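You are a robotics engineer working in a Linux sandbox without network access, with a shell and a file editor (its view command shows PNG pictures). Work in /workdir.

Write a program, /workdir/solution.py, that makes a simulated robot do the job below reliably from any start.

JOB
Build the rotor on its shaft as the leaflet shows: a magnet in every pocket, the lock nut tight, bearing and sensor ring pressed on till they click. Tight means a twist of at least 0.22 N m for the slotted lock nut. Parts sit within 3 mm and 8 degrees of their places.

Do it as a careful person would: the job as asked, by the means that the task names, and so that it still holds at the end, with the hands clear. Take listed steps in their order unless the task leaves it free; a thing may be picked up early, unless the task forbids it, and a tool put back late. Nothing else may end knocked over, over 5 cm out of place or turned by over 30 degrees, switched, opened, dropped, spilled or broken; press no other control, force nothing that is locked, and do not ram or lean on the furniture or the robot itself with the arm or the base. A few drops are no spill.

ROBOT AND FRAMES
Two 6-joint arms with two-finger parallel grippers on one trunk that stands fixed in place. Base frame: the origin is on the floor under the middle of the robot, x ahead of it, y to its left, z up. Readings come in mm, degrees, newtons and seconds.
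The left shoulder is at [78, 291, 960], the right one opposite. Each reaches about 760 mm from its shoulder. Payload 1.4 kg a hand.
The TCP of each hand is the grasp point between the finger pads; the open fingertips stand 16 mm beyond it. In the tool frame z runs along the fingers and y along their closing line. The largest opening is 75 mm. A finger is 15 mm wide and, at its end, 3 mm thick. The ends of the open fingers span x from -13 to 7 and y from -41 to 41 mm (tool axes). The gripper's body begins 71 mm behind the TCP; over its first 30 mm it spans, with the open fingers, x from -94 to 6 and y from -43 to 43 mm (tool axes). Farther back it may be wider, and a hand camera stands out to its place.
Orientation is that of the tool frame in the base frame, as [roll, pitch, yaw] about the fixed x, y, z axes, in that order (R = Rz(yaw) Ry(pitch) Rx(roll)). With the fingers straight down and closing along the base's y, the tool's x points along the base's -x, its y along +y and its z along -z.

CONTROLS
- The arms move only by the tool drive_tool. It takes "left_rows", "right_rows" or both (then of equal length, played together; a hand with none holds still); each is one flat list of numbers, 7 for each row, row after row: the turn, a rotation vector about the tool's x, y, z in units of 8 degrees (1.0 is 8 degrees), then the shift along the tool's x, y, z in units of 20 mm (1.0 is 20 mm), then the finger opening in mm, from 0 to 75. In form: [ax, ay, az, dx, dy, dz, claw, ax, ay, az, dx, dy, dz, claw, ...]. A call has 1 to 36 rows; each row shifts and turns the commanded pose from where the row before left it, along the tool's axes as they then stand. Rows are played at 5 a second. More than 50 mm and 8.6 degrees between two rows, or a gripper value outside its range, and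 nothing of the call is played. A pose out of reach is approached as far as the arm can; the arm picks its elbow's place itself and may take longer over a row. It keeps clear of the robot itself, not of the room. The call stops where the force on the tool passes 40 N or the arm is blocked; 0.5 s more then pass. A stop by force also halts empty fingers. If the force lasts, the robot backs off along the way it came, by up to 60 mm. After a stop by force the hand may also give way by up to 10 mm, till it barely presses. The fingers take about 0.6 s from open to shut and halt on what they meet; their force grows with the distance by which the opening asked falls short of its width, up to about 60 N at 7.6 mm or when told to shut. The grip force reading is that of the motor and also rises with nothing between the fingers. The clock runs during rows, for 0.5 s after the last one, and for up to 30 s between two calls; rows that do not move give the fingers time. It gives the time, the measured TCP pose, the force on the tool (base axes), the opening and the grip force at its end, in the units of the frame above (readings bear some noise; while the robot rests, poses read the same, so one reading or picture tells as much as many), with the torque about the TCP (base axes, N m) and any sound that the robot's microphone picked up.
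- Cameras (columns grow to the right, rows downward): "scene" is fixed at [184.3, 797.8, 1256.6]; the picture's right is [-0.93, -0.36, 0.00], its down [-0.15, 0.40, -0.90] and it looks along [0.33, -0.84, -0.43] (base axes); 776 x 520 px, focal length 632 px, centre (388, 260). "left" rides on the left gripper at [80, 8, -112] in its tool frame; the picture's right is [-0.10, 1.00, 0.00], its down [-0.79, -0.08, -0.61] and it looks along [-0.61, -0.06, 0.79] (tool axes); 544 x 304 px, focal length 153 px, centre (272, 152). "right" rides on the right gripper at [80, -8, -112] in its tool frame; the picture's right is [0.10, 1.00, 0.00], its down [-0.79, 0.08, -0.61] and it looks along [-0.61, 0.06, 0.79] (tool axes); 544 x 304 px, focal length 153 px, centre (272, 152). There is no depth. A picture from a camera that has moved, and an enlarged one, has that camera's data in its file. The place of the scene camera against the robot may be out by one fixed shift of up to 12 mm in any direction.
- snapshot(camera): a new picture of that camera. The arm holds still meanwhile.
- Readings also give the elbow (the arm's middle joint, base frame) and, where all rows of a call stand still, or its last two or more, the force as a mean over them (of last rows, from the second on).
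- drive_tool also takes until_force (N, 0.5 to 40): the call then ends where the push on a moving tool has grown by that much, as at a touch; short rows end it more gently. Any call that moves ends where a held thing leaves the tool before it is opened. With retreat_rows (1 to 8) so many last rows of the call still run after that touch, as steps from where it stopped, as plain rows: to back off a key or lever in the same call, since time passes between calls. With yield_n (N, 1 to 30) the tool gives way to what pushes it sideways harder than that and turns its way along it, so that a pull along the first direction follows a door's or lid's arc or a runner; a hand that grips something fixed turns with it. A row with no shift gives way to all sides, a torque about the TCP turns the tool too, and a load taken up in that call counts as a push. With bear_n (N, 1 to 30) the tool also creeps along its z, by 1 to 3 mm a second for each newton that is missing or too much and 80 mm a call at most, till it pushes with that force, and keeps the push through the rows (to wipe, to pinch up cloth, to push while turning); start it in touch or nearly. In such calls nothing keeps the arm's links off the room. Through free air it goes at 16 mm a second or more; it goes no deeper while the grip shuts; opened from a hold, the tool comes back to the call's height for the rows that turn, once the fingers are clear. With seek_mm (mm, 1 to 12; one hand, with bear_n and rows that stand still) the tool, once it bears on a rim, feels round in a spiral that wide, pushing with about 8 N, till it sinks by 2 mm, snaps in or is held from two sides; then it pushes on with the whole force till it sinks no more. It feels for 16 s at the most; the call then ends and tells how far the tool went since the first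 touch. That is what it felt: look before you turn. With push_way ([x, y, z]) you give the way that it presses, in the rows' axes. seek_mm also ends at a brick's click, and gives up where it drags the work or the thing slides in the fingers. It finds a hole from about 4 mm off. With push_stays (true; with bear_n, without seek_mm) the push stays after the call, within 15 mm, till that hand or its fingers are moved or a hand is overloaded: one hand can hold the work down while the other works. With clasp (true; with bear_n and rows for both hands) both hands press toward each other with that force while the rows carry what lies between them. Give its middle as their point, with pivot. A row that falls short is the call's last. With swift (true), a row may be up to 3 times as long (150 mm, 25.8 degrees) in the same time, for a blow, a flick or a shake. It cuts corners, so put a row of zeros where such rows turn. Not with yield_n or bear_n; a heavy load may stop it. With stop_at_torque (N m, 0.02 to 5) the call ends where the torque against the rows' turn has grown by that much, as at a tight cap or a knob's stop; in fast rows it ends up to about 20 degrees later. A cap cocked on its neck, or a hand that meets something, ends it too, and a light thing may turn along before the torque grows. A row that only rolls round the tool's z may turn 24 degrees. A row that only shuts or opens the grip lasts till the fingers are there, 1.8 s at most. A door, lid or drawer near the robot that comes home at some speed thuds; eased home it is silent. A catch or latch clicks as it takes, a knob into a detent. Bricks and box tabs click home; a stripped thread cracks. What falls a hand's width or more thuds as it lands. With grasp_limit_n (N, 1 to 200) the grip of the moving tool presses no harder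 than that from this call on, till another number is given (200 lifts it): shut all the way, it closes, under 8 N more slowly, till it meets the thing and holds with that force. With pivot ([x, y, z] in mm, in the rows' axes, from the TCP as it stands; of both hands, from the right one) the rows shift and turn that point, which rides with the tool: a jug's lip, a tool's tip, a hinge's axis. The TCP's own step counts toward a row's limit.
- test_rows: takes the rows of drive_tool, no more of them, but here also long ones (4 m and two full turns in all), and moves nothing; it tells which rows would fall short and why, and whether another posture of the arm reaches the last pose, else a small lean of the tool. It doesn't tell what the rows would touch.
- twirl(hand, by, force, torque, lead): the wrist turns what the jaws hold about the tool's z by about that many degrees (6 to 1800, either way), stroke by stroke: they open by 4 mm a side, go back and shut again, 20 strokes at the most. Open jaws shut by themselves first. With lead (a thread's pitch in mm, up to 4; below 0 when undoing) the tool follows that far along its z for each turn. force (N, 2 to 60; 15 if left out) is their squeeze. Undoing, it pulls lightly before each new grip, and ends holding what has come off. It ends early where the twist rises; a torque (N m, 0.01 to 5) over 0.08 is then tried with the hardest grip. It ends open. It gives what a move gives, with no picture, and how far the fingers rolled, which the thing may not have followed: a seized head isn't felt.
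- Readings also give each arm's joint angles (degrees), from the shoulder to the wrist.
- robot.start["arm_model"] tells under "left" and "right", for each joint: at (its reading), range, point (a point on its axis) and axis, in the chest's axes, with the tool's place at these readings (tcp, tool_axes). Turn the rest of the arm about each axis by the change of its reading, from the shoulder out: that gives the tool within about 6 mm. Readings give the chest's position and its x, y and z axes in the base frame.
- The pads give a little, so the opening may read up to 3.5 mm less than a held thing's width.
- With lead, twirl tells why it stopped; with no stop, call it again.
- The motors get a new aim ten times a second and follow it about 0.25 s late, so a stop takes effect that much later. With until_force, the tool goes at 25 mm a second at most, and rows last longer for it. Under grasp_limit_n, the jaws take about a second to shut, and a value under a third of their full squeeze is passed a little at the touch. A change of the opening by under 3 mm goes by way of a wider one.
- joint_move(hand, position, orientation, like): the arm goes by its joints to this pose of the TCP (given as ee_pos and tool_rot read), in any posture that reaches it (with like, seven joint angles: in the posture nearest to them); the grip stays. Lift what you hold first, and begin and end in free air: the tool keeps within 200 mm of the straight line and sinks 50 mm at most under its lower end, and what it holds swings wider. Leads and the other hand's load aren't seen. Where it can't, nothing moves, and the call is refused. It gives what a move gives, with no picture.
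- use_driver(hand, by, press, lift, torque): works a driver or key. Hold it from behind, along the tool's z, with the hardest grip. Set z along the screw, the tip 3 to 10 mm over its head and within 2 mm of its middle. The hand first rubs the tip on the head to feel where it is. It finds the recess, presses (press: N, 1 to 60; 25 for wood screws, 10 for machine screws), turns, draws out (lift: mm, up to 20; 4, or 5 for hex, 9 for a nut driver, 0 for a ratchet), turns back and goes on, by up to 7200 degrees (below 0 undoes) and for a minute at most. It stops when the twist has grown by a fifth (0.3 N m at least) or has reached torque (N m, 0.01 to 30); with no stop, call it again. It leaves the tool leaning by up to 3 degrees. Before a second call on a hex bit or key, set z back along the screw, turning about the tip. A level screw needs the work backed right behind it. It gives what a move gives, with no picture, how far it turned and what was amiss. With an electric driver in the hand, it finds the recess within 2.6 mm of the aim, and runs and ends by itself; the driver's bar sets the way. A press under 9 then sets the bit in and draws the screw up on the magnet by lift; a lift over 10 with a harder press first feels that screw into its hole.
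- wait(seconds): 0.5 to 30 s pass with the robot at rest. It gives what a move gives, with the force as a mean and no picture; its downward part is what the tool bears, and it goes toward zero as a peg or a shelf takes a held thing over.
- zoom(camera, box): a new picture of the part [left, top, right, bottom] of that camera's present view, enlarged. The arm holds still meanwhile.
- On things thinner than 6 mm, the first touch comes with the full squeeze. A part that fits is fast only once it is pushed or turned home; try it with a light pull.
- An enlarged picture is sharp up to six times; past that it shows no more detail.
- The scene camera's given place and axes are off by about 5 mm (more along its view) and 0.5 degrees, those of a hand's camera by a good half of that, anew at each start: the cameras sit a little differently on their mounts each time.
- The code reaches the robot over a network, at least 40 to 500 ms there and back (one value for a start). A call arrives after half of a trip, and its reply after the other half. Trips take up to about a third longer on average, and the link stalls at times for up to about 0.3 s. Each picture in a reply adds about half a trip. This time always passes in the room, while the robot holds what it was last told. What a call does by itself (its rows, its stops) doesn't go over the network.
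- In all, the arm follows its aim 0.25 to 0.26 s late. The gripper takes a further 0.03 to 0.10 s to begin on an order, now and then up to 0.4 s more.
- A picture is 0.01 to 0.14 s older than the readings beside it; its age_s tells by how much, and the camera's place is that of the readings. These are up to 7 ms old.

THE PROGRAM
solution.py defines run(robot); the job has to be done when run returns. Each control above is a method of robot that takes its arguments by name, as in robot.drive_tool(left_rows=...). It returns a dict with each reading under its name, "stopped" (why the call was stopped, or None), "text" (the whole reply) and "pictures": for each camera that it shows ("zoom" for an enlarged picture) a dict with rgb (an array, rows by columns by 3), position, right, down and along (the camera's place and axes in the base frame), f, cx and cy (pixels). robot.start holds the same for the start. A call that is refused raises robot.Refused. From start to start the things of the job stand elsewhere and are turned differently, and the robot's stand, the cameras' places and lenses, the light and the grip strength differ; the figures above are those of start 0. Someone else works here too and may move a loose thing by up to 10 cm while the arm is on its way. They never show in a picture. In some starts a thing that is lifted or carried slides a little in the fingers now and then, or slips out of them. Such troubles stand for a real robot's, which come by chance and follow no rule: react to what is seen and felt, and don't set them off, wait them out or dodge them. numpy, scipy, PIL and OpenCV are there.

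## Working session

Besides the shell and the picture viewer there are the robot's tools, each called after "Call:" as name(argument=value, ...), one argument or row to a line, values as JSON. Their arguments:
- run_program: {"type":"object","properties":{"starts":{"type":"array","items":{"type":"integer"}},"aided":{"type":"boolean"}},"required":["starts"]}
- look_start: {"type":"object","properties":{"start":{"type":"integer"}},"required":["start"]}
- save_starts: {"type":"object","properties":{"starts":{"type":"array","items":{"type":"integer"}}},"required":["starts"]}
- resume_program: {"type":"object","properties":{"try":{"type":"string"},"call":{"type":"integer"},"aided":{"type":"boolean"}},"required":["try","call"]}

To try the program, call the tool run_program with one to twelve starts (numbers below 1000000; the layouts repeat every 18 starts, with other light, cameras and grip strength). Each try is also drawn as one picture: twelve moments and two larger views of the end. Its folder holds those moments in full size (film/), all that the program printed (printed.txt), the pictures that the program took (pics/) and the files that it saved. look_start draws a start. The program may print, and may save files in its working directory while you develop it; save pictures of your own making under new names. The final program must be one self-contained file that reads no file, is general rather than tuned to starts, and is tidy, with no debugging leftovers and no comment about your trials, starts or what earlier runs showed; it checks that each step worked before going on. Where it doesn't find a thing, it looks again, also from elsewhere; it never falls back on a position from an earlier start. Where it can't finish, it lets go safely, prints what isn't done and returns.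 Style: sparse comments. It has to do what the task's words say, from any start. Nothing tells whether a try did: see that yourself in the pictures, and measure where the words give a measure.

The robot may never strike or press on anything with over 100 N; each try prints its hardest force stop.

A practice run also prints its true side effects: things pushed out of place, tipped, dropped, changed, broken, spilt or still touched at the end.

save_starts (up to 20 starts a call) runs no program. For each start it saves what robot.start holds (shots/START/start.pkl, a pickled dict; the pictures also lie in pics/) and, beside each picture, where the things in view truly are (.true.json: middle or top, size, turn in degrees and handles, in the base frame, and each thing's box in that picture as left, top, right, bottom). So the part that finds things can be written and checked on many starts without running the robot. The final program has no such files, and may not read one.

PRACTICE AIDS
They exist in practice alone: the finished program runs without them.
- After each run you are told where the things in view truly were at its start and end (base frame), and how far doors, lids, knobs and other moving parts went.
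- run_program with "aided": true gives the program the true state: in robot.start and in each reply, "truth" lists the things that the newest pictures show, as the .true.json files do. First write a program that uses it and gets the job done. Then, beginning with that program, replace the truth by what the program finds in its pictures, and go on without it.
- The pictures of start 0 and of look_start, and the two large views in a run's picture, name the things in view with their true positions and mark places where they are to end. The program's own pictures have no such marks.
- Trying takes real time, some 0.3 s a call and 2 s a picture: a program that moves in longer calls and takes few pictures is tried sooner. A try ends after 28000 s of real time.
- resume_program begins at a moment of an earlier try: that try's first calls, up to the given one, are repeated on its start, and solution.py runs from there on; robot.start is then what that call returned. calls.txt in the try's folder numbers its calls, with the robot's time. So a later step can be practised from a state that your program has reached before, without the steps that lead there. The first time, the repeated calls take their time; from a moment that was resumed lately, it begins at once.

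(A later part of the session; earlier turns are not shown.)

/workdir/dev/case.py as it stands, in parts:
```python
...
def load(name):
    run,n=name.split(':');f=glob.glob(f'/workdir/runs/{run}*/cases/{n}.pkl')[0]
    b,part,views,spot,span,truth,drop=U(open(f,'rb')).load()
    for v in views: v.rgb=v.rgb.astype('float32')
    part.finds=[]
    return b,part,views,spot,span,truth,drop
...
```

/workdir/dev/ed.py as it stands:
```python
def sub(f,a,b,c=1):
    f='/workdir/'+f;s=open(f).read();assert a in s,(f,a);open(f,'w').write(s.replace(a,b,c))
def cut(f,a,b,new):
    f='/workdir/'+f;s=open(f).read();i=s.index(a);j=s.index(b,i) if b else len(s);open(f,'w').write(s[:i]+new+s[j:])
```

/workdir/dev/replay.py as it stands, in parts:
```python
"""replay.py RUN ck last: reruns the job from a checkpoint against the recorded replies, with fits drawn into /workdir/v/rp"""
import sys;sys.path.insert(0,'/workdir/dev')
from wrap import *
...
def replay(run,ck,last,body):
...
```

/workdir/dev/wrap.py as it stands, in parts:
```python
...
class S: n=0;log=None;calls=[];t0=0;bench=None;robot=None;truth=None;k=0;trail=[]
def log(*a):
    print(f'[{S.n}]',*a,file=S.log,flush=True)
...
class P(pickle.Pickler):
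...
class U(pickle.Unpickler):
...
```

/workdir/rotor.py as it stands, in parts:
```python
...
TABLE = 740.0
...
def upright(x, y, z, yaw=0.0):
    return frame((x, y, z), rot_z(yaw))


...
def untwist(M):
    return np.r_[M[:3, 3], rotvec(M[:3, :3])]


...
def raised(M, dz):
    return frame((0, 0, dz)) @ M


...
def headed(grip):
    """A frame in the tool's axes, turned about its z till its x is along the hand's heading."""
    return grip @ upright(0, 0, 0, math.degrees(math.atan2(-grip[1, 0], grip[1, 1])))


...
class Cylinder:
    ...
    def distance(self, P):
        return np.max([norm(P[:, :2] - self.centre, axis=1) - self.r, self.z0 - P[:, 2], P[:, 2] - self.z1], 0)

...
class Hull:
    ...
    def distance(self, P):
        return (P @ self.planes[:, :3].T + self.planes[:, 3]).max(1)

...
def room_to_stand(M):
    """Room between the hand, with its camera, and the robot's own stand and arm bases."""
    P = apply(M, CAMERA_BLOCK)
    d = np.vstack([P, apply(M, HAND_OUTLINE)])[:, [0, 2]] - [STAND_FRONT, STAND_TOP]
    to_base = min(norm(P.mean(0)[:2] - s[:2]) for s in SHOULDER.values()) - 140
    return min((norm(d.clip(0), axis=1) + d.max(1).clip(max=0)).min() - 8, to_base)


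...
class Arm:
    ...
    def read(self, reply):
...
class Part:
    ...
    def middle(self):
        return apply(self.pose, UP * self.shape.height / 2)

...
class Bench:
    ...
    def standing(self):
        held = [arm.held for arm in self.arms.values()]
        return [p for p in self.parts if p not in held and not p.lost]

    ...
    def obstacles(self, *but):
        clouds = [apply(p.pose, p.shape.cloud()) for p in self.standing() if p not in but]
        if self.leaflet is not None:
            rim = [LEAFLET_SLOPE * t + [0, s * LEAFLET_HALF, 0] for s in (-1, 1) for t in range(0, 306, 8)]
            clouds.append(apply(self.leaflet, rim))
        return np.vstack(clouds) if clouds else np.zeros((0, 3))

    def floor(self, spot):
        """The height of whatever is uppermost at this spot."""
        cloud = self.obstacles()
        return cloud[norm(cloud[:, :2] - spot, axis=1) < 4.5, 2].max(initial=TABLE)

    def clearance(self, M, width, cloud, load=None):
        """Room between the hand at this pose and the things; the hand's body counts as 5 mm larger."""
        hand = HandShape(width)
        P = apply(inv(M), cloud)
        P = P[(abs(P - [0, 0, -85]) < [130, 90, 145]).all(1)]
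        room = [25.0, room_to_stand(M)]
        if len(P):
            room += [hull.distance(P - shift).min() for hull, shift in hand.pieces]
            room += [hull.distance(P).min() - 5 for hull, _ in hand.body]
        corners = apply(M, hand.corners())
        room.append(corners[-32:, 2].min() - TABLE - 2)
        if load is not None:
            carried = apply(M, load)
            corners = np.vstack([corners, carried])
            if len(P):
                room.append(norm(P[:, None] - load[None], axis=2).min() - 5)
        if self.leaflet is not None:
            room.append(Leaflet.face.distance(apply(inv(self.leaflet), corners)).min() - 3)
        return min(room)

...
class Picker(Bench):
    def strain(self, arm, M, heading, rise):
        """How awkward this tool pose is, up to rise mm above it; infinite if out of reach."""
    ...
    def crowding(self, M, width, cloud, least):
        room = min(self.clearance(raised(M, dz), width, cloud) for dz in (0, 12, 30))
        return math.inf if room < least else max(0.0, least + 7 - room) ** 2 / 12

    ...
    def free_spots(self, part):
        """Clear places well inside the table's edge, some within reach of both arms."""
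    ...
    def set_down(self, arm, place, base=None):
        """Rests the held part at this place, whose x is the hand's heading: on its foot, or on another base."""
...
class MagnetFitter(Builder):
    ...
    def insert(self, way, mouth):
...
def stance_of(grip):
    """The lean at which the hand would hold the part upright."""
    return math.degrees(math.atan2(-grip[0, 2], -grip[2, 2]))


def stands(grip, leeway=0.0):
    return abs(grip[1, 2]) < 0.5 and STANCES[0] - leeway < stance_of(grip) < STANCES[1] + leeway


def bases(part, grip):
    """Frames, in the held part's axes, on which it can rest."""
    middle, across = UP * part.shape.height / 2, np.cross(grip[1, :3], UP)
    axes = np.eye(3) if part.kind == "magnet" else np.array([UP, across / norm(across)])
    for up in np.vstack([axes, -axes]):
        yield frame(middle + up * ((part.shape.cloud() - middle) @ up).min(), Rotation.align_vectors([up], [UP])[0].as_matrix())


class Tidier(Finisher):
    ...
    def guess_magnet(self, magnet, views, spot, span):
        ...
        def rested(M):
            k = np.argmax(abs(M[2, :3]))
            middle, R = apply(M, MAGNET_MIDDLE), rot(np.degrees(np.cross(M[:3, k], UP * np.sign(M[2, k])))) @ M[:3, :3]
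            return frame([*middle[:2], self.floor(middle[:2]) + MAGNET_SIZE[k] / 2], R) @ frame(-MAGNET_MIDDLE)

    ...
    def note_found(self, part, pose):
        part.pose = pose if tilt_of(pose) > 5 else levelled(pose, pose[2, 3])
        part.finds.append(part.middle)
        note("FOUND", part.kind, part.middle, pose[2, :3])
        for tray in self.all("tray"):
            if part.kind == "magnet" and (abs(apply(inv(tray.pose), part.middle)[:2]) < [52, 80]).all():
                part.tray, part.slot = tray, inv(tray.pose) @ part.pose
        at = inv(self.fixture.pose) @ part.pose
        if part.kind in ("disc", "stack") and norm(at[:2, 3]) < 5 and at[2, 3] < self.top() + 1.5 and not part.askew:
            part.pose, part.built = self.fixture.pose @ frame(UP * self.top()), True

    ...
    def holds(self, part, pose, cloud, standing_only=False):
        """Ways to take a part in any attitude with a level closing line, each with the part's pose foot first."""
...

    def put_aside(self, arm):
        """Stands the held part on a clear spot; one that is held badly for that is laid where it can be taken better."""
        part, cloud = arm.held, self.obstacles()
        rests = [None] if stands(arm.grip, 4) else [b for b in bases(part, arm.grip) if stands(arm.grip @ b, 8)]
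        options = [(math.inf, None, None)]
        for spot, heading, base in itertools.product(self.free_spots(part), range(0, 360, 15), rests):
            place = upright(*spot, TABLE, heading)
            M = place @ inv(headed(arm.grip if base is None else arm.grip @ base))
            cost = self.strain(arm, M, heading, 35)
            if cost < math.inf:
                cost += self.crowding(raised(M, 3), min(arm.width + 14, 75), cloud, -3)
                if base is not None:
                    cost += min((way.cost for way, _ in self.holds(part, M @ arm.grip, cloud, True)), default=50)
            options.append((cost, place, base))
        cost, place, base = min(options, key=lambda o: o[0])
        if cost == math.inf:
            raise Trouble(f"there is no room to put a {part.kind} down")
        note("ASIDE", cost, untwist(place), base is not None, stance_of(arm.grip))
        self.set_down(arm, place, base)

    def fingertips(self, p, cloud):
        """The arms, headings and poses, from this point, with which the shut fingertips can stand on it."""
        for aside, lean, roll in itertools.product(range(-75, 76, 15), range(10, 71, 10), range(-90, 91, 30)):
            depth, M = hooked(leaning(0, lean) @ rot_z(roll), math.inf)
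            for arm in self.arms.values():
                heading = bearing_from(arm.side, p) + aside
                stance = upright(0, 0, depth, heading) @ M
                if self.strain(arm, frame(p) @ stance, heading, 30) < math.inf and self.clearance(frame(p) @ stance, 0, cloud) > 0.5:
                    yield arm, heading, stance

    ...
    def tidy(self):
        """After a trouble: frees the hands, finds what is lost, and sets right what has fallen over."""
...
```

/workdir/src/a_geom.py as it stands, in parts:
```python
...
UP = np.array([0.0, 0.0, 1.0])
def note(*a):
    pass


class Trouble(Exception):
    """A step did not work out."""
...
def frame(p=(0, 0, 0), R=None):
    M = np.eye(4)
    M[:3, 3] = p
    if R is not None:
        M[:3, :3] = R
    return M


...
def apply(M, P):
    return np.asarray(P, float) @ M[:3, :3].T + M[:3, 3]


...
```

```bash
cd /workdir; grep -n "" runs/055_start194/log.txt | sed -n '1,400p' | grep -v " mv " | awk -F'[][]' '$2>=530 && $2<=900' | cut -c1-170 | head -70; cat src/b_shapes.py | sed -n 1,175p
```

```text
90:[539] filled 0.16455317 0.5890086472903038
91:[540] filled 0.24304585 0.8960024045185896
92:[550] TROUBLE a pocket cannot be seen
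93:[558] filled 0.15985589 0.5673194703996931
94:[559] filled 0.24954851 0.8850666897651053
95:[569] TROUBLE a pocket cannot be seen
96:[577] filled 0.17717454 0.5871662493528006
97:[578] filled 0.25920913 0.8806323541481453
98:[588] TROUBLE a pocket cannot be seen
99:[596] filled 0.16348247 0.5722633975542718
100:[597] filled 0.25232026 0.8888316741871288
101:[607] TROUBLE a pocket cannot be seen
102:[615] filled 0.16955778 0.5867233820997754
103:[616] filled 0.24796328 0.8980825576334668
104:[626] TROUBLE a pocket cannot be seen
105:[634] filled 0.16613296 0.5744987369238267
106:[635] filled 0.24872117 0.897341545358429
107:[645] TROUBLE a pocket cannot be seen
108:[653] filled 0.16019352 0.5824481420911202
109:[654] filled 0.2527225 0.896196595125501
110:[664] TROUBLE a pocket cannot be seen
111:[664] HOPELESS many troubles
112:[664] STEP drop magnet | real 1029
113:[664] CHECKPOINT  real 1029
114:[664] PLAN magnet 3.702014997061967 left 30 16.6 -20.256444173649292 -0.02081426774064665 False
115:[675] width 15.8
116:[680] INJECT magnet [559. 181. 855.] t 0.00
117:[681] HEARD thud
118:[682] TROUBLE a magnet slipped out of the left hand
119:[682] CHECKPOINT  real 1051
120:[684] filled 0.13596281 0.7966337485947423
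121:[689] filled 0.18160966 0.8284590281840446
122:[690] filled 0.13697927 0.6295720119431815
123:[691] filled 0.19420457 0.7517490703529848
124:[692] filled 0.17410427 0.7622822160709207
125:[693] filled 0.15821026 0.7306123600218786
126:[702] GUESS magnet 0.7003406555992534 (array([559.2 , 180.28, 766.1 ]), array([-0.01, -0.  ,  1.  ]))
127:[702] FOUND magnet [559.08 180.21 766.1 ] [-0.01 -0.    1.  ]
128:[703] CHECK magnet  [559. 180. 766.] ([559.0, 180.0, 766.0], 0, [754.0, 778.0]) 30s
129:[703] PLAN magnet 12.591781438572609 left 50 4.6 280.8018709290407 329.97918573225934 False
130:[714] width 0.1
131:[714] TROUBLE the fingers missed a magnet
132:[724] GUESS magnet 0.5952027416841814 (array([559.6 , 180.1 , 766.71]), array([ 0.01, -0.01,  1.  ]))
133:[736] AGAIN magnet 0.6321402587849309 (array([559.82, 179.68, 765.94]), array([-0.,  0.,  1.]))
134:[736] FOUND magnet [559.8  179.73 765.94] [-0.  0.  1.]
135:[736] PLAN magnet 17.05460041172861 left 50 4.6 280.22556188035014 329.97918573225934 False
136:[745] width 3.6
137:[752]  hover [-2.22 -0.24  6.8 ]
138:[753]  trim [-0.89  0.86  7.73]
139:[754]  touch [-2.76  0.21 -0.29]
140:[755]  drag [-0.3  -0.07 -7.24]
141:[756]  seen [-2.28 -0.07 -5.88 -0.44  7.55  1.47]
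142:[759] filled 1.3124055 0.9062032058874554
143:[759] USED True
144:[759] STEP drop magnet | real 1184
145:[759] CHECKPOINT  real 1184
146:[759] PLAN magnet 3.5058330341999318 left 30 16.6 -20.254537966107574 -0.02081426774064665 False
147:[767] width 15.6
148:[772] INJECT magnet [566. 128. 846.] t 0.00
149:[774] TROUBLE a magnet slipped out of the left hand
150:[774] CHECKPOINT  real 1202
151:[776] filled 0.14481297 0.6189949987173546
152:[777] filled 0.2186018 0.7311685906099199
153:[778] filled 0.16763422 0.7002335663842871
154:[779] filled 0.19211794 0.6000236364323699
155:[780] filled 0.18900432 0.595825049494877
156:[789] GUESS magnet 0.5031280046775444 (array([569.03, 147.7 , 754.01]), array([-1.  ,  0.01,  0.03]))
157:[795] AGAIN magnet 0 False
158:[806] GUESS magnet 0.5296034109588615 (array([566.39, 145.65, 756.25]), array([-1., -0.,  0.]))
159:[812] AGAIN magnet 0.6653179668140274 (array([570.75, 148.44, 757.98]), array([-1.  ,  0.01, -0.01]))
# ---------------------------------------------------------------- shapes
# An edge sample is a point, its direction and its shade: +1 if the side on the left
# (seen from the eye) is the darker one, -1 if it is the lighter one, 0 if that is open.

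def circle(r, z, shade=0, centre=(0, 0), step=3.0, gaps=()):
    n = max(10, int(2 * math.pi * r / step))
    a = (np.arange(n) + 0.5) * 360 / n
    for middle, half in gaps:
        a = a[abs(wrap(a - middle)) > half]
    c, s, one = np.cos(np.radians(a)), np.sin(np.radians(a)), np.ones(len(a))
    return np.c_[centre[0] + r * c, centre[1] + r * s, z * one, -s, c, 0 * one, shade * one]


def line(a, b, shade=0, step=2.5, trim=0.8):
    a, b = np.array(a, float), np.array(b, float)
    length = norm(b - a)
    n = max(2, int(length / step))
    t = np.linspace(trim, length - trim, n)[:, None]
    d = (b - a) / length
    return np.c_[a + t * d, np.tile(d, (n, 1)), np.full(n, shade)]


def outline(points, z, shade=0, step=2.5, trim=0.8, closed=True):
    ends = list(points[1:]) + list(points[:1] if closed else [])
    return np.vstack([line((*a, z), (*b, z), shade, step, trim) for a, b in zip(points, ends)])


def rectangle(x0, x1, y0, y1):
    return [(x0, y0), (x1, y0), (x1, y1), (x0, y1)]


def moved(M, edges):
    return np.c_[apply(M, edges[:, :3]), edges[:, 3:6] @ M[:3, :3].T, edges[:, 6]]


class Cylinder:
    def __init__(self, r, z0, z1, centre=(0, 0)):
        self.r, self.z0, self.z1, self.centre = r, z0, z1, np.array(centre, float)

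    def sides(self, eye, step=2.5):
        d = eye[:2] - self.centre
        if norm(d) <= self.r + 1:
            return np.zeros((0, 7))
        a, b = math.atan2(d[1], d[0]), math.acos(self.r / norm(d))
        spots = [self.centre + self.r * np.array([math.cos(a + s * b), math.sin(a + s * b)]) for s in (1, -1)]
        return np.vstack([line((*p, self.z0), (*p, self.z1), step=step) for p in spots])

    def distance(self, P):
        return np.max([norm(P[:, :2] - self.centre, axis=1) - self.r, self.z0 - P[:, 2], P[:, 2] - self.z1], 0)

    def hides(self, eye, P, grow):
        d, o = P - eye, eye[:2] - self.centre
        a, b = (d[:, :2] ** 2).sum(1) + 1e-9, d[:, :2] @ o
        disc = b * b - a * (o @ o - (self.r + grow) ** 2)
        root = np.sqrt(np.maximum(disc, 0))
        dz = np.where(abs(d[:, 2]) < 1e-9, 1e-9, d[:, 2])
        t0, t1 = (self.z0 - grow - eye[2]) / dz, (self.z1 + grow - eye[2]) / dz
        enter = np.maximum((-b - root) / a, np.minimum(t0, t1))
        leave = np.minimum((-b + root) / a, np.maximum(t0, t1))
        return (disc > 0) & (np.maximum(enter, 0) < np.minimum(leave, 1))

    def points(self):
        levels = np.linspace(self.z0, self.z1, max(2, int((self.z1 - self.z0) / 4) + 1))
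        step = min(4.0, self.r / 4 + 0.6)
        rings = [circle(self.r, z, centre=self.centre, step=step) for z in levels]
        rings += [circle(r, self.z1, centre=self.centre, step=5) for r in np.arange(self.r - 5, 1, -6)]
        return np.vstack(rings)[:, :3]


class Hull:
    def __init__(self, corners):
        self.corners = np.array(corners, float)
        self.planes = np.unique(ConvexHull(self.corners).equations.round(5), axis=0)

    def distance(self, P):
        return (P @ self.planes[:, :3].T + self.planes[:, 3]).max(1)

    def hides(self, eye, P, grow):
        start = self.planes[:, :3] @ eye + self.planes[:, 3] - grow
        rate = (P - eye) @ self.planes[:, :3].T
        rate[abs(rate) < 1e-9] = 1e-9
        t = -start / rate
        return np.where(rate < 0, t, 0).max(1).clip(0) < np.where(rate > 0, t, 1).min(1).clip(max=1)


class Box(Hull):
    def __init__(self, xs, ys, zs):
        super().__init__(lattice(xs, ys, zs))
        self.spans = xs, ys, zs

    def points(self):
        step = max(2.5, norm(np.ptp(self.corners, axis=0)) / 30)
        axes = [np.linspace(a, b, max(2, int((b - a) / step) + 1)) for a, b in self.spans]
        P = lattice(*axes)
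        return P[self.distance(P) > -1e-3]


class Shape:
    def __init__(self, edges, solids, round_solids=(), symmetry=0):
        self.fixed, self.solids, self.round_solids = np.vstack(edges), list(solids), list(round_solids)
        self.symmetry = symmetry
        self._cloud = None

    def edges(self, eye):
        E = np.vstack([self.fixed] + [c.sides(eye) for c in self.round_solids])
        return E[~self.hides(eye, E[:, :3], -0.12)]

    def hides(self, eye, P, grow):
        hidden = np.zeros(len(P), bool)
        for solid in self.solids:
            hidden |= solid.hides(eye, P, grow)
        return hidden

    def cloud(self):
        if self._cloud is None:
            self._cloud = np.vstack([s.points() for s in self.solids])
        return self._cloud


def turned_over(height):
    return frame(UP * height, rot_x(180))


def round_part(radius, height, face, symmetry, others=(), gaps=(), step=3.0, chamfer=0.0):
    """The edges of the face are found on the underside too."""
    body = Cylinder(radius, chamfer, height - chamfer)
    face = np.vstack([circle(radius, body.z1, gaps=gaps, step=step), *face])
    shape = Shape([face, moved(turned_over(height), face), *others], [body], [body], symmetry)
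    shape.radius, shape.height = radius, height
    return shape


def keyed_bore(z):
    slot = [(8.8, -2.37), (11.75, -2.37), (11.75, 2.37), (8.8, 2.37)]
    return [circle(9.1, z, 1, step=2, gaps=[(0, 19)]), outline(slot, z, 1, 0.7, 0.5, closed=False)]


def pocket_rims(z):
    rim = outline(rectangle(18.76, 24.21, -8.72, 8.72), z, 1, 1.8)
    return [moved(upright(0, 0, 0, a), rim) for a in POCKET_ANGLES]


def make_nut():
    slot = outline([(14.8, 2), (12.6, 2), (12.6, -2), (14.8, -2)], 11, 0, 0.8, 0.5, closed=False)
    flanks = np.vstack([line((14.85, y, 0), (14.85, y, 11), step=2) for y in (-2, 2)])
    angles = range(0, 360, 90)
    slots, flanks = ([moved(upright(0, 0, 0, a), edges) for a in angles] for edges in (slot, flanks))
    return round_part(15, 11, [circle(8.2, 11, 1, step=1.5), *slots], 90, flanks, [(a, 10) for a in angles], 1.5)


def make_magnet():
    x, y, z = MAGNET_SIZE / [2, 2, 1]
    corners = rectangle(-x, x, -y, y)
    edges = [outline(corners, h, 0, 0.9, 1.0) for h in (0, z)] + [line((*c, 0), (*c, z), 0, 1.0, 1.0) for c in corners]
    shape = Shape(edges, [Box((-x, x), (-y, y), (0, z))], symmetry=180)
    shape.height = z
    return shape


def make_tray(slots):
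    rim = outline(rectangle(-42, 42, -70.05, 70.05), TRAY_HEIGHT, -1, 2.5, 6.0)
    edges = [moved(M, outline(rectangle(-3.05, 3.05, -9.1, 9.1), TRAY_HEIGHT - M[2, 3], 1, 2.0)) for M in slots]
    shape = Shape([rim] + edges, [Box((-42, 42), (-70, 70), (0, TRAY_HEIGHT))], symmetry=180)
    shape.radius, shape.height = 60.0, TRAY_HEIGHT
    return shape


def make_fixture():
    """The bolted base with the shaft; its x points along the key."""
    base, boss, collar = Cylinder(56, 0, 14), Cylinder(21.7, 14, 38), Cylinder(14, 46, 50)
    shaft = [Cylinder(8.7, 38, 116), Cylinder(7.5, 116, 131), Cylinder(5.8, 131, 142), Cylinder(4.35, 142, 154)]
    bolts = [Cylinder(3.9, 14, 17.7, rot_z(a)[:2, 0] * 44) for a in range(45, 360, 90)]
    edges = [circle(56, 14, step=4), circle(56, 0, step=6), circle(21.7, 14), circle(14, 46), circle(4.35, 154, step=1.5)]
    edges += [circle(b.r, z, centre=b.centre, step=1.5) for b in bolts for z in (b.z0, b.z1)]
    key = Box((8, 11.3), (-2, 2), (50, 113))
```

```bash
cd /workdir; grep -v " mv " runs/055_start194/log.txt | awk -F'[][]' '$2>=812' | cut -c1-170 | head -40; echo ......; grep -v " mv " runs/055_start194/log.txt | awk -F'[][]' '$2>=120 && $2<=540' | grep -v filled | cut -c1-150 | head -60
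```

```text
[812] AGAIN magnet 0.6653179668140274 (array([570.75, 148.44, 757.98]), array([-1.  ,  0.01, -0.01]))
[815] AGAIN magnet 0 False
[827] GUESS magnet 0.692636877250866 (array([631.57,   7.32, 744.4 ]), array([-0.94,  0.02,  0.33]))
[827] FOUND magnet [631.57   7.32 744.4 ] [-0.94  0.02  0.33]
[827] HOLD 2.7865583917583714 right (40, Grip(width=np.float64(16.6), opening=np.float64(30.6), height=np.float64(2.3385837562428833), setback=np.float64(16.4970311454033
[840] TROUBLE the fingers are held up over a magnet
[853] GUESS magnet 0.8552008982041037 (array([633.57,   9.16, 741.21]), array([-1.,  0.,  0.]))
[853] FOUND magnet [633.57   9.16 741.21] [-1.  0.  0.]
[853] HOLD 19.813120718934826 right (45, Grip(width=np.float64(16.6), opening=np.float64(30.6), height=np.float64(-2.6372179826763613), setback=np.float64(11.999911193046
[866] width 15.6
[869] TROUBLE there is no room to put a magnet down
[871] TROUBLE there is no room to put a magnet down
[873] TROUBLE there is no room to put a magnet down
[875] TROUBLE there is no room to put a magnet down
[877] TROUBLE there is no room to put a magnet down
[879] TROUBLE there is no room to put a magnet down
[881] TROUBLE there is no room to put a magnet down
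[883] TROUBLE there is no room to put a magnet down
[883] HOPELESS many troubles
[884] HEARD thud
[884] STEP drop magnet | real 1393
[884] CHECKPOINT  real 1393
[884] PLAN magnet 3.540748539827118 left 30 16.6 -19.822682460184087 -0.02081426774064665 False
[893] width 15.7
[898] INJECT magnet [577. 155. 847.] t 0.00
[899] HEARD thud
[900] TROUBLE a magnet slipped out of the left hand
[900] CHECKPOINT  real 1413
[910] GUESS magnet 0.9096965689311056 (array([620.2 , 165.4 , 740.58]), array([-1., -0., -0.]))
[910] FOUND magnet [620.2  165.4  740.58] [-1.  0.  0.]
[910] SHOVE [620.2  165.4  740.58] [-7.81 44.32  0.  ] left [ -4.15  71.23  57.55  18.07 -37.28  18.95]
[910] CHECKPOINT  real 1436
[920] TROUBLE a magnet has fallen where no hand can take it
[930] GUESS magnet 0.9187770611240018 (array([616.14, 196.97, 742.34]), array([-1.  , -0.  ,  0.01]))
[930] FOUND magnet [616.14 196.97 742.34] [-1.   -0.    0.01]
[930] SHOVE [616.14 196.97 742.34] [34.47 28.93  0.  ] left [ -0.19  63.48  73.46  10.65 -37.81  17.94]
[930] CHECKPOINT  real 1478
[937] TROUBLE a magnet has fallen where no hand can take it
[947] GUESS magnet 0.874958394801236 (array([634.53, 217.74, 742.43]), array([-1.,  0.,  0.]))
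[947] FOUND magnet [634.53 217.74 742.43] [-1.  0.  0.]
......
[123] INJECT magnet [567. 137. 843.] t 0.00
[124] HEARD thud
[125] TROUBLE a magnet slipped out of the left hand
[125] CHECKPOINT  real 203
[155] GUESS magnet 0.6038186140410547 (array([569.17, 136.61, 764.46]), array([-0.  ,  0.06,  1.  ]))
[161] AGAIN magnet 0 False
[172] GUESS magnet 0.6907605052951925 (array([574.77, 144.58, 763.99]), array([ 0., -0.,  1.]))
[172] FOUND magnet [574.79 144.6  763.99] [ 0. -0.  1.]
[172] TROUBLE a magnet has fallen where no hand can get at it
[195] GUESS magnet 0.4978423886946853 (array([568.64, 139.98, 766.12]), array([-0.01,  0.  ,  1.  ]))
[201] AGAIN magnet 0 False
[209] GUESS magnet 0.6442515033491155 (array([572.  , 142.5 , 762.66]), array([ 0.01, -0.  ,  1.  ]))
[215] AGAIN magnet 0.4771421471039433 (array([567.39, 137.96, 764.18]), array([ 0., -0.,  1.]))
[218] AGAIN magnet 0 False
[230] GUESS magnet 0.1 (array([445.62, 310.98, 756.55]), array([-0.,  0.,  1.]))
[239] GUESS magnet 0.1 (array([445.62, 310.98, 756.55]), array([-0.,  0.,  1.]))
[248] GUESS magnet 0 False
[257] GUESS magnet 0 False
[276] GUESS magnet 0.2919103611076087 (array([570.26, 137.03, 763.43]), array([ 0.01, -0.  , -1.  ]))
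[287] GUESS magnet 0.7169775329320363 (array([570.26, 140.17, 764.69]), array([-0.01,  0.  ,  1.  ]))
[287] FOUND magnet [570.29 140.1  764.69] [-0.01  0.    1.  ]
[287] TROUBLE a magnet has fallen where no hand can get at it
[310] GUESS magnet 0.42924593989681137 (array([567.22, 135.42, 764.3 ]), array([-0.  ,  0.99,  0.16]))
[316] AGAIN magnet 0 False
[327] GUESS magnet 0.39822482982336077 (array([574.1 , 144.57, 763.95]), array([0., 0., 1.]))
[333] AGAIN magnet 0.2673711791744712 (array([566.38, 135.27, 765.63]), array([ 0., -0.,  1.]))
[345] GUESS magnet 0.1 (array([445.62, 310.98, 756.55]), array([-0.,  0.,  1.]))
[354] GUESS magnet 0 False
[363] GUESS magnet 0 False
[382] GUESS magnet 0.26687535025917775 (array([569.71, 137.43, 763.59]), array([ 0.01, -0.  ,  1.  ]))
[393] GUESS magnet 0.4059607821568742 (array([571.34, 148.71, 763.13]), array([-0.01,  1.  ,  0.02]))
[399] AGAIN magnet 0.37751347088845344 (array([567.85, 137.92, 765.79]), array([ 0.01, -0.  ,  1.  ]))
[402] AGAIN magnet 0 False
[413] GUESS magnet 0.1547422113239496 (array([512.4 , 156.75, 828.39]), array([-1.  ,  0.06, -0.05]))
[421] GUESS magnet 0.34223647906811094 (array([570.35, 157.05, 762.52]), array([-0.,  1., -0.]))
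[432] GUESS magnet 0.1514414421499639 (array([516.51, 132.47, 770.17]), array([ 0.01, -0.02,  1.  ]))
[443] GUESS magnet 0.16087184532651844 (array([492.84, 128.63, 761.36]), array([-0.02,  1.  ,  0.06]))
[454] GUESS magnet 0.14009973286449362 (array([444.89, 311.3 , 756.  ]), array([-0.01,  0.  ,  1.  ]))
[465] GUESS magnet 0 False
[476] GUESS magnet 0.10000489426012113 (array([444.73, 311.1 , 753.98]), array([0.  , 0.01, 1.  ]))
[487] GUESS magnet 0 False
```

```bash
cd /workdir; cat > dev/pa.py <<'E'
import sys;sys.path.insert(0,'/workdir/dev')
from replay import *
R.dev_hooked=1;R.note=log
def body(b):
    for k in range(2):
        try: b.tidy()
        except Trouble as t: log('TROUBLE',t)
b=replay('055_start194',774,869,body)
print(open('/workdir/v/rp/log.txt').read()[-600:])
P(open('/workdir/v/pa.pkl','wb')).dump(b)
E
time python3 dev/pa.py 2>&1 | tail -12
```

```text
ght=0.1, aside=np.float64(0.09435628717480465)), 31.067112189134484)
[840] TROUBLE the fingers are held up over a magnet
[853] GUESS magnet 0.8552008982041037 (array([633.57,   9.16, 741.21]), array([-1.,  0.,  0.]))
[853] FOUND magnet [633.57   9.16 741.21] [-1.  0.  0.]
[853] HOLD 19.813120718934826 right (45, Grip(width=np.float64(16.6), opening=np.float64(30.6), height=np.float64(-2.6372179826763613), setback=np.float64(11.9999111930465), squeeze=60, weight=0.1, aside=np.float64(0.0002072391553754503)), 21.7256087084261)
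[866] width 15.6
[869] TROUBLE there is no room to put a magnet down

real	1m1.605s
user	1m4.134s
sys	0m0.868s
```

```bash
cd /workdir; cat > dev/pa2.py <<'E'
import sys;sys.path.insert(0,'/workdir/dev')
from replay import *
S.robot=None
b=U(open('/workdir/v/pa.pkl','rb')).load()
arm=b.arms['right'];part=arm.held;cloud=b.obstacles()
print(stance_of(arm.grip),stands(arm.grip,4),untwist(arm.grip))
rests=[bb for bb in bases(part,arm.grip) if stands(arm.grip@bb,8)]
print(len(rests),[stance_of(arm.grip@bb) for bb in bases(part,arm.grip)])
for spot in [(400,-110),(400,-280)]:
  for heading in range(-60,61,30):
    for base in rests:
        M=upright(*spot,TABLE,heading)@inv(headed(arm.grip@base))
        print(spot,heading,b.strain(arm,M,heading,35),b.crowding(raised(M,3),min(arm.width+14,75),cloud,-3),b.clearance(raised(M,3),30,cloud),room_to_stand(M),min((way.cost for way,_ in b.holds(part,M@arm.grip,cloud,True)),default=50))
E
python3 dev/pa2.py 2>&1 | tail -25; grep -n "def room_to_stand" -A12 src/*.py
```

```text
-43.82612003831135 True [  0.62   0.    23.3  167.    -0.    67.18]
2 [-133.82612003831701, 124.37175850793851, -43.82612003831135, 46.17387996168298, -55.62824148466101, 136.17387996168867]
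(400, -110) -60 2.4884479552447294 inf -5.862166683560758 185.1193291007791 0.00021386169220508262
(400, -110) -60 3.1160884639496333 2.4211724130984873 -1.5866646459946452 129.23999400291115 inf
(400, -110) -30 inf inf -5.862166683560758 207.26440265110148 0.328164182640655
(400, -110) -30 1.1803808317343119 2.7792396871095124 -1.8144104809981627 76.47855421892308 inf
(400, -110) 0 inf inf -14.832318253462972 235.50146115050035 1.278836740339211
(400, -110) 0 0.2879861221888967 1.88351102141178 -0.950651986121799 64.85306185283298 4.854541474762019
(400, -110) 30 inf inf -5.862166683560758 207.26440757744462 0.0002138616922050675
(400, -110) 30 0.00021777977062015339 0.7911572171615265 0.9187848815867596 76.47855819574909 2.0002285826472788
(400, -110) 60 inf inf -9.86871826102913 185.11933763345564 0.46417430380460845
(400, -110) 60 0.32048300758912673 2.0111625328873823 -1.1091137177912476 129.2400008909758 3.689036701175791
(400, -280) -60 1.2271725155785373 inf -5.862166683560758 185.1193291007791 4.886796356734189e-05
(400, -280) -60 1.3553142130160285 0.0 25.0 129.23999400291115 2.0000494850143014
(400, -280) -30 inf inf -15.495907211239228 207.26440265110148 0.360746742425142
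(400, -280) -30 0.3771459385441068 0.0 25.0 76.47855421892308 2.397262100759418
(400, -280) 0 inf inf -15.022326312358132 235.50146115050035 0.003668041349985878
(400, -280) 0 0.0038448040618964123 0.0 25.0 49.05293426284436 2.7601416430844425
(400, -280) 30 inf inf -5.862166683560758 207.26440757744462 4.886796356734189e-05
(400, -280) 30 0.24042411410153483 0.0 25.0 75.75262012088876 2.253563530199188
(400, -280) 60 1.586568776826251 inf -15.530746196090377 185.11933763345564 0.3607467424251425
(400, -280) 60 1.083650651409892 0.0 25.0 129.2400008909758 3.1345485458451003
src/b_shapes.py:223:def room_to_stand(M):
src/b_shapes.py-224-    """Room between the hand, with its camera, and the robot's own stand and arm bases."""
src/b_shapes.py-225-    P = apply(M, CAMERA_BLOCK)
src/b_shapes.py-226-    d = np.vstack([P, apply(M, HAND_OUTLINE)])[:, [0, 2]] - [STAND_FRONT, STAND_TOP]
src/b_shapes.py-227-    to_base = min(norm(P.mean(0)[:2] - s[:2]) for s in SHOULDER.values()) - 140
src/b_shapes.py-228-    return min((norm(d.clip(0), axis=1) + d.max(1).clip(max=0)).min() - 8, to_base)
src/b_shapes.py-229-
src/b_shapes.py-230-
src/b_shapes.py-231-class HandShape:
src/b_shapes.py-232-    def __init__(self, width, boxes=2):
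src/b_shapes.py-233-        self.width, self.boxes = width, boxes
src/b_shapes.py-234-        self.pieces = [(h, np.array([0, s * width / 2, 0])) for s in (-1, 1) for h in FINGERS[s]]
src/b_shapes.py-235-        self.body = [(h, np.zeros(3)) for h in HAND_BODY]
```

```bash
cd /workdir; cat > /tmp/e1.py <<'E'
import sys;sys.path.insert(0,'/workdir/dev')
from ed import *
sub('f_job','''    def clearance(self, M, width, cloud, load=None):''','''    def ground(self, p, *but):
        """The point under this one that lies on a thing or on the table."""
        P = p - np.outer(np.arange(0, p[2] - TABLE, 0.25), UP)
        gaps = [solid.distance(apply(inv(o.pose), P)) for o in self.standing() if o not in but for solid in o.shape.solids]
        return np.r_[p[:2], P[np.min(gaps, 0) < 0.125, 2].max(initial=TABLE)]

    def clearance(self, M, width, cloud, load=None):''')
sub('k_fallen','''            return frame([*middle[:2], self.floor(middle[:2]) + MAGNET_SIZE[k] / 2], R) @ frame(-MAGNET_MIDDLE)''',
'''            return frame(self.ground(middle + 3 * UP) + UP * MAGNET_SIZE[k] / 2, R) @ frame(-MAGNET_MIDDLE)''')
sub('k_fallen','''        part.finds.append(part.middle)
''','''        sunk = (self.ground(part.middle + 3 * UP, part) - part.foot)[2]
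        if part.kind == "magnet" and 0 < sunk < 3.5:
            part.pose = raised(part.pose, sunk)
        part.finds.append(part.middle)
''')
cut('k_fallen','    def put_aside(self, arm):','    def fingertips(self, p, cloud):','''    def resting_places(self, arm, spots, base):
        """Where the held part can be put down on this base (None for its foot), as cost, place and base."""
        cloud = self.obstacles()
        for spot, heading in itertools.product(spots, range(0, 360, 15)):
            place = upright(*spot, TABLE, heading)
            M = place @ inv(headed(arm.grip if base is None else arm.grip @ base))
            cost = self.strain(arm, M, heading, 35)
            if cost < math.inf:
                cost += self.crowding(raised(M, 3), min(arm.width + 14, 75), cloud, -3)
            if cost < math.inf:
                again = [0] if base is None else [way.cost for way, _ in self.holds(arm.held, M @ arm.grip, cloud, True)]
                yield cost + min([50] + again), place, base

    def put_aside(self, arm):
        """Stands the held part on a clear spot; one that is held badly for that is laid where it can be taken better."""
        spots = self.free_spots(arm.held)
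        options = list(self.resting_places(arm, spots, None)) if stands(arm.grip, 4) else []
        others = (base for base in bases(arm.held, arm.grip) if stands(arm.grip @ base, 8))
        options = options or [option for base in others for option in self.resting_places(arm, spots, base)]
        if not options:
            raise Trouble(f"there is no room to put a {arm.held.kind} down")
        cost, place, base = min(options, key=lambda o: o[0])
        note("ASIDE", cost, untwist(place), base is not None, stance_of(arm.grip))
        self.set_down(arm, place, base)

''')
E
cat dev/ed.py; grep -n "def raised" -A3 src/a_geom.py; grep -n "TRAY_HEIGHT =\|TRAY_SLOTS =" -A1 src/*.py
```

```text
def sub(f,a,b,c=1):
    f='/workdir/'+f;s=open(f).read();assert a in s,(f,a);open(f,'w').write(s.replace(a,b,c))
def cut(f,a,b,new):
    f='/workdir/'+f;s=open(f).read();i=s.index(a);j=s.index(b,i) if b else len(s);open(f,'w').write(s[:i]+new+s[j:])
86:def raised(M, dz):
87-    return frame((0, 0, dz)) @ M
88-
89-
src/b_shapes.py:185:TRAY_HEIGHT = 11.8
src/b_shapes.py:186:TRAY_SLOTS = [frame((x, y, 4)) for x in (-24, 24) for y in (-48, 0, 48)]
src/b_shapes.py-187-TRAY_BORDER = outline(rectangle(-39.5, 39.5, -67.5, 67.5), TRAY_HEIGHT, trim=4)[:, :3]
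```

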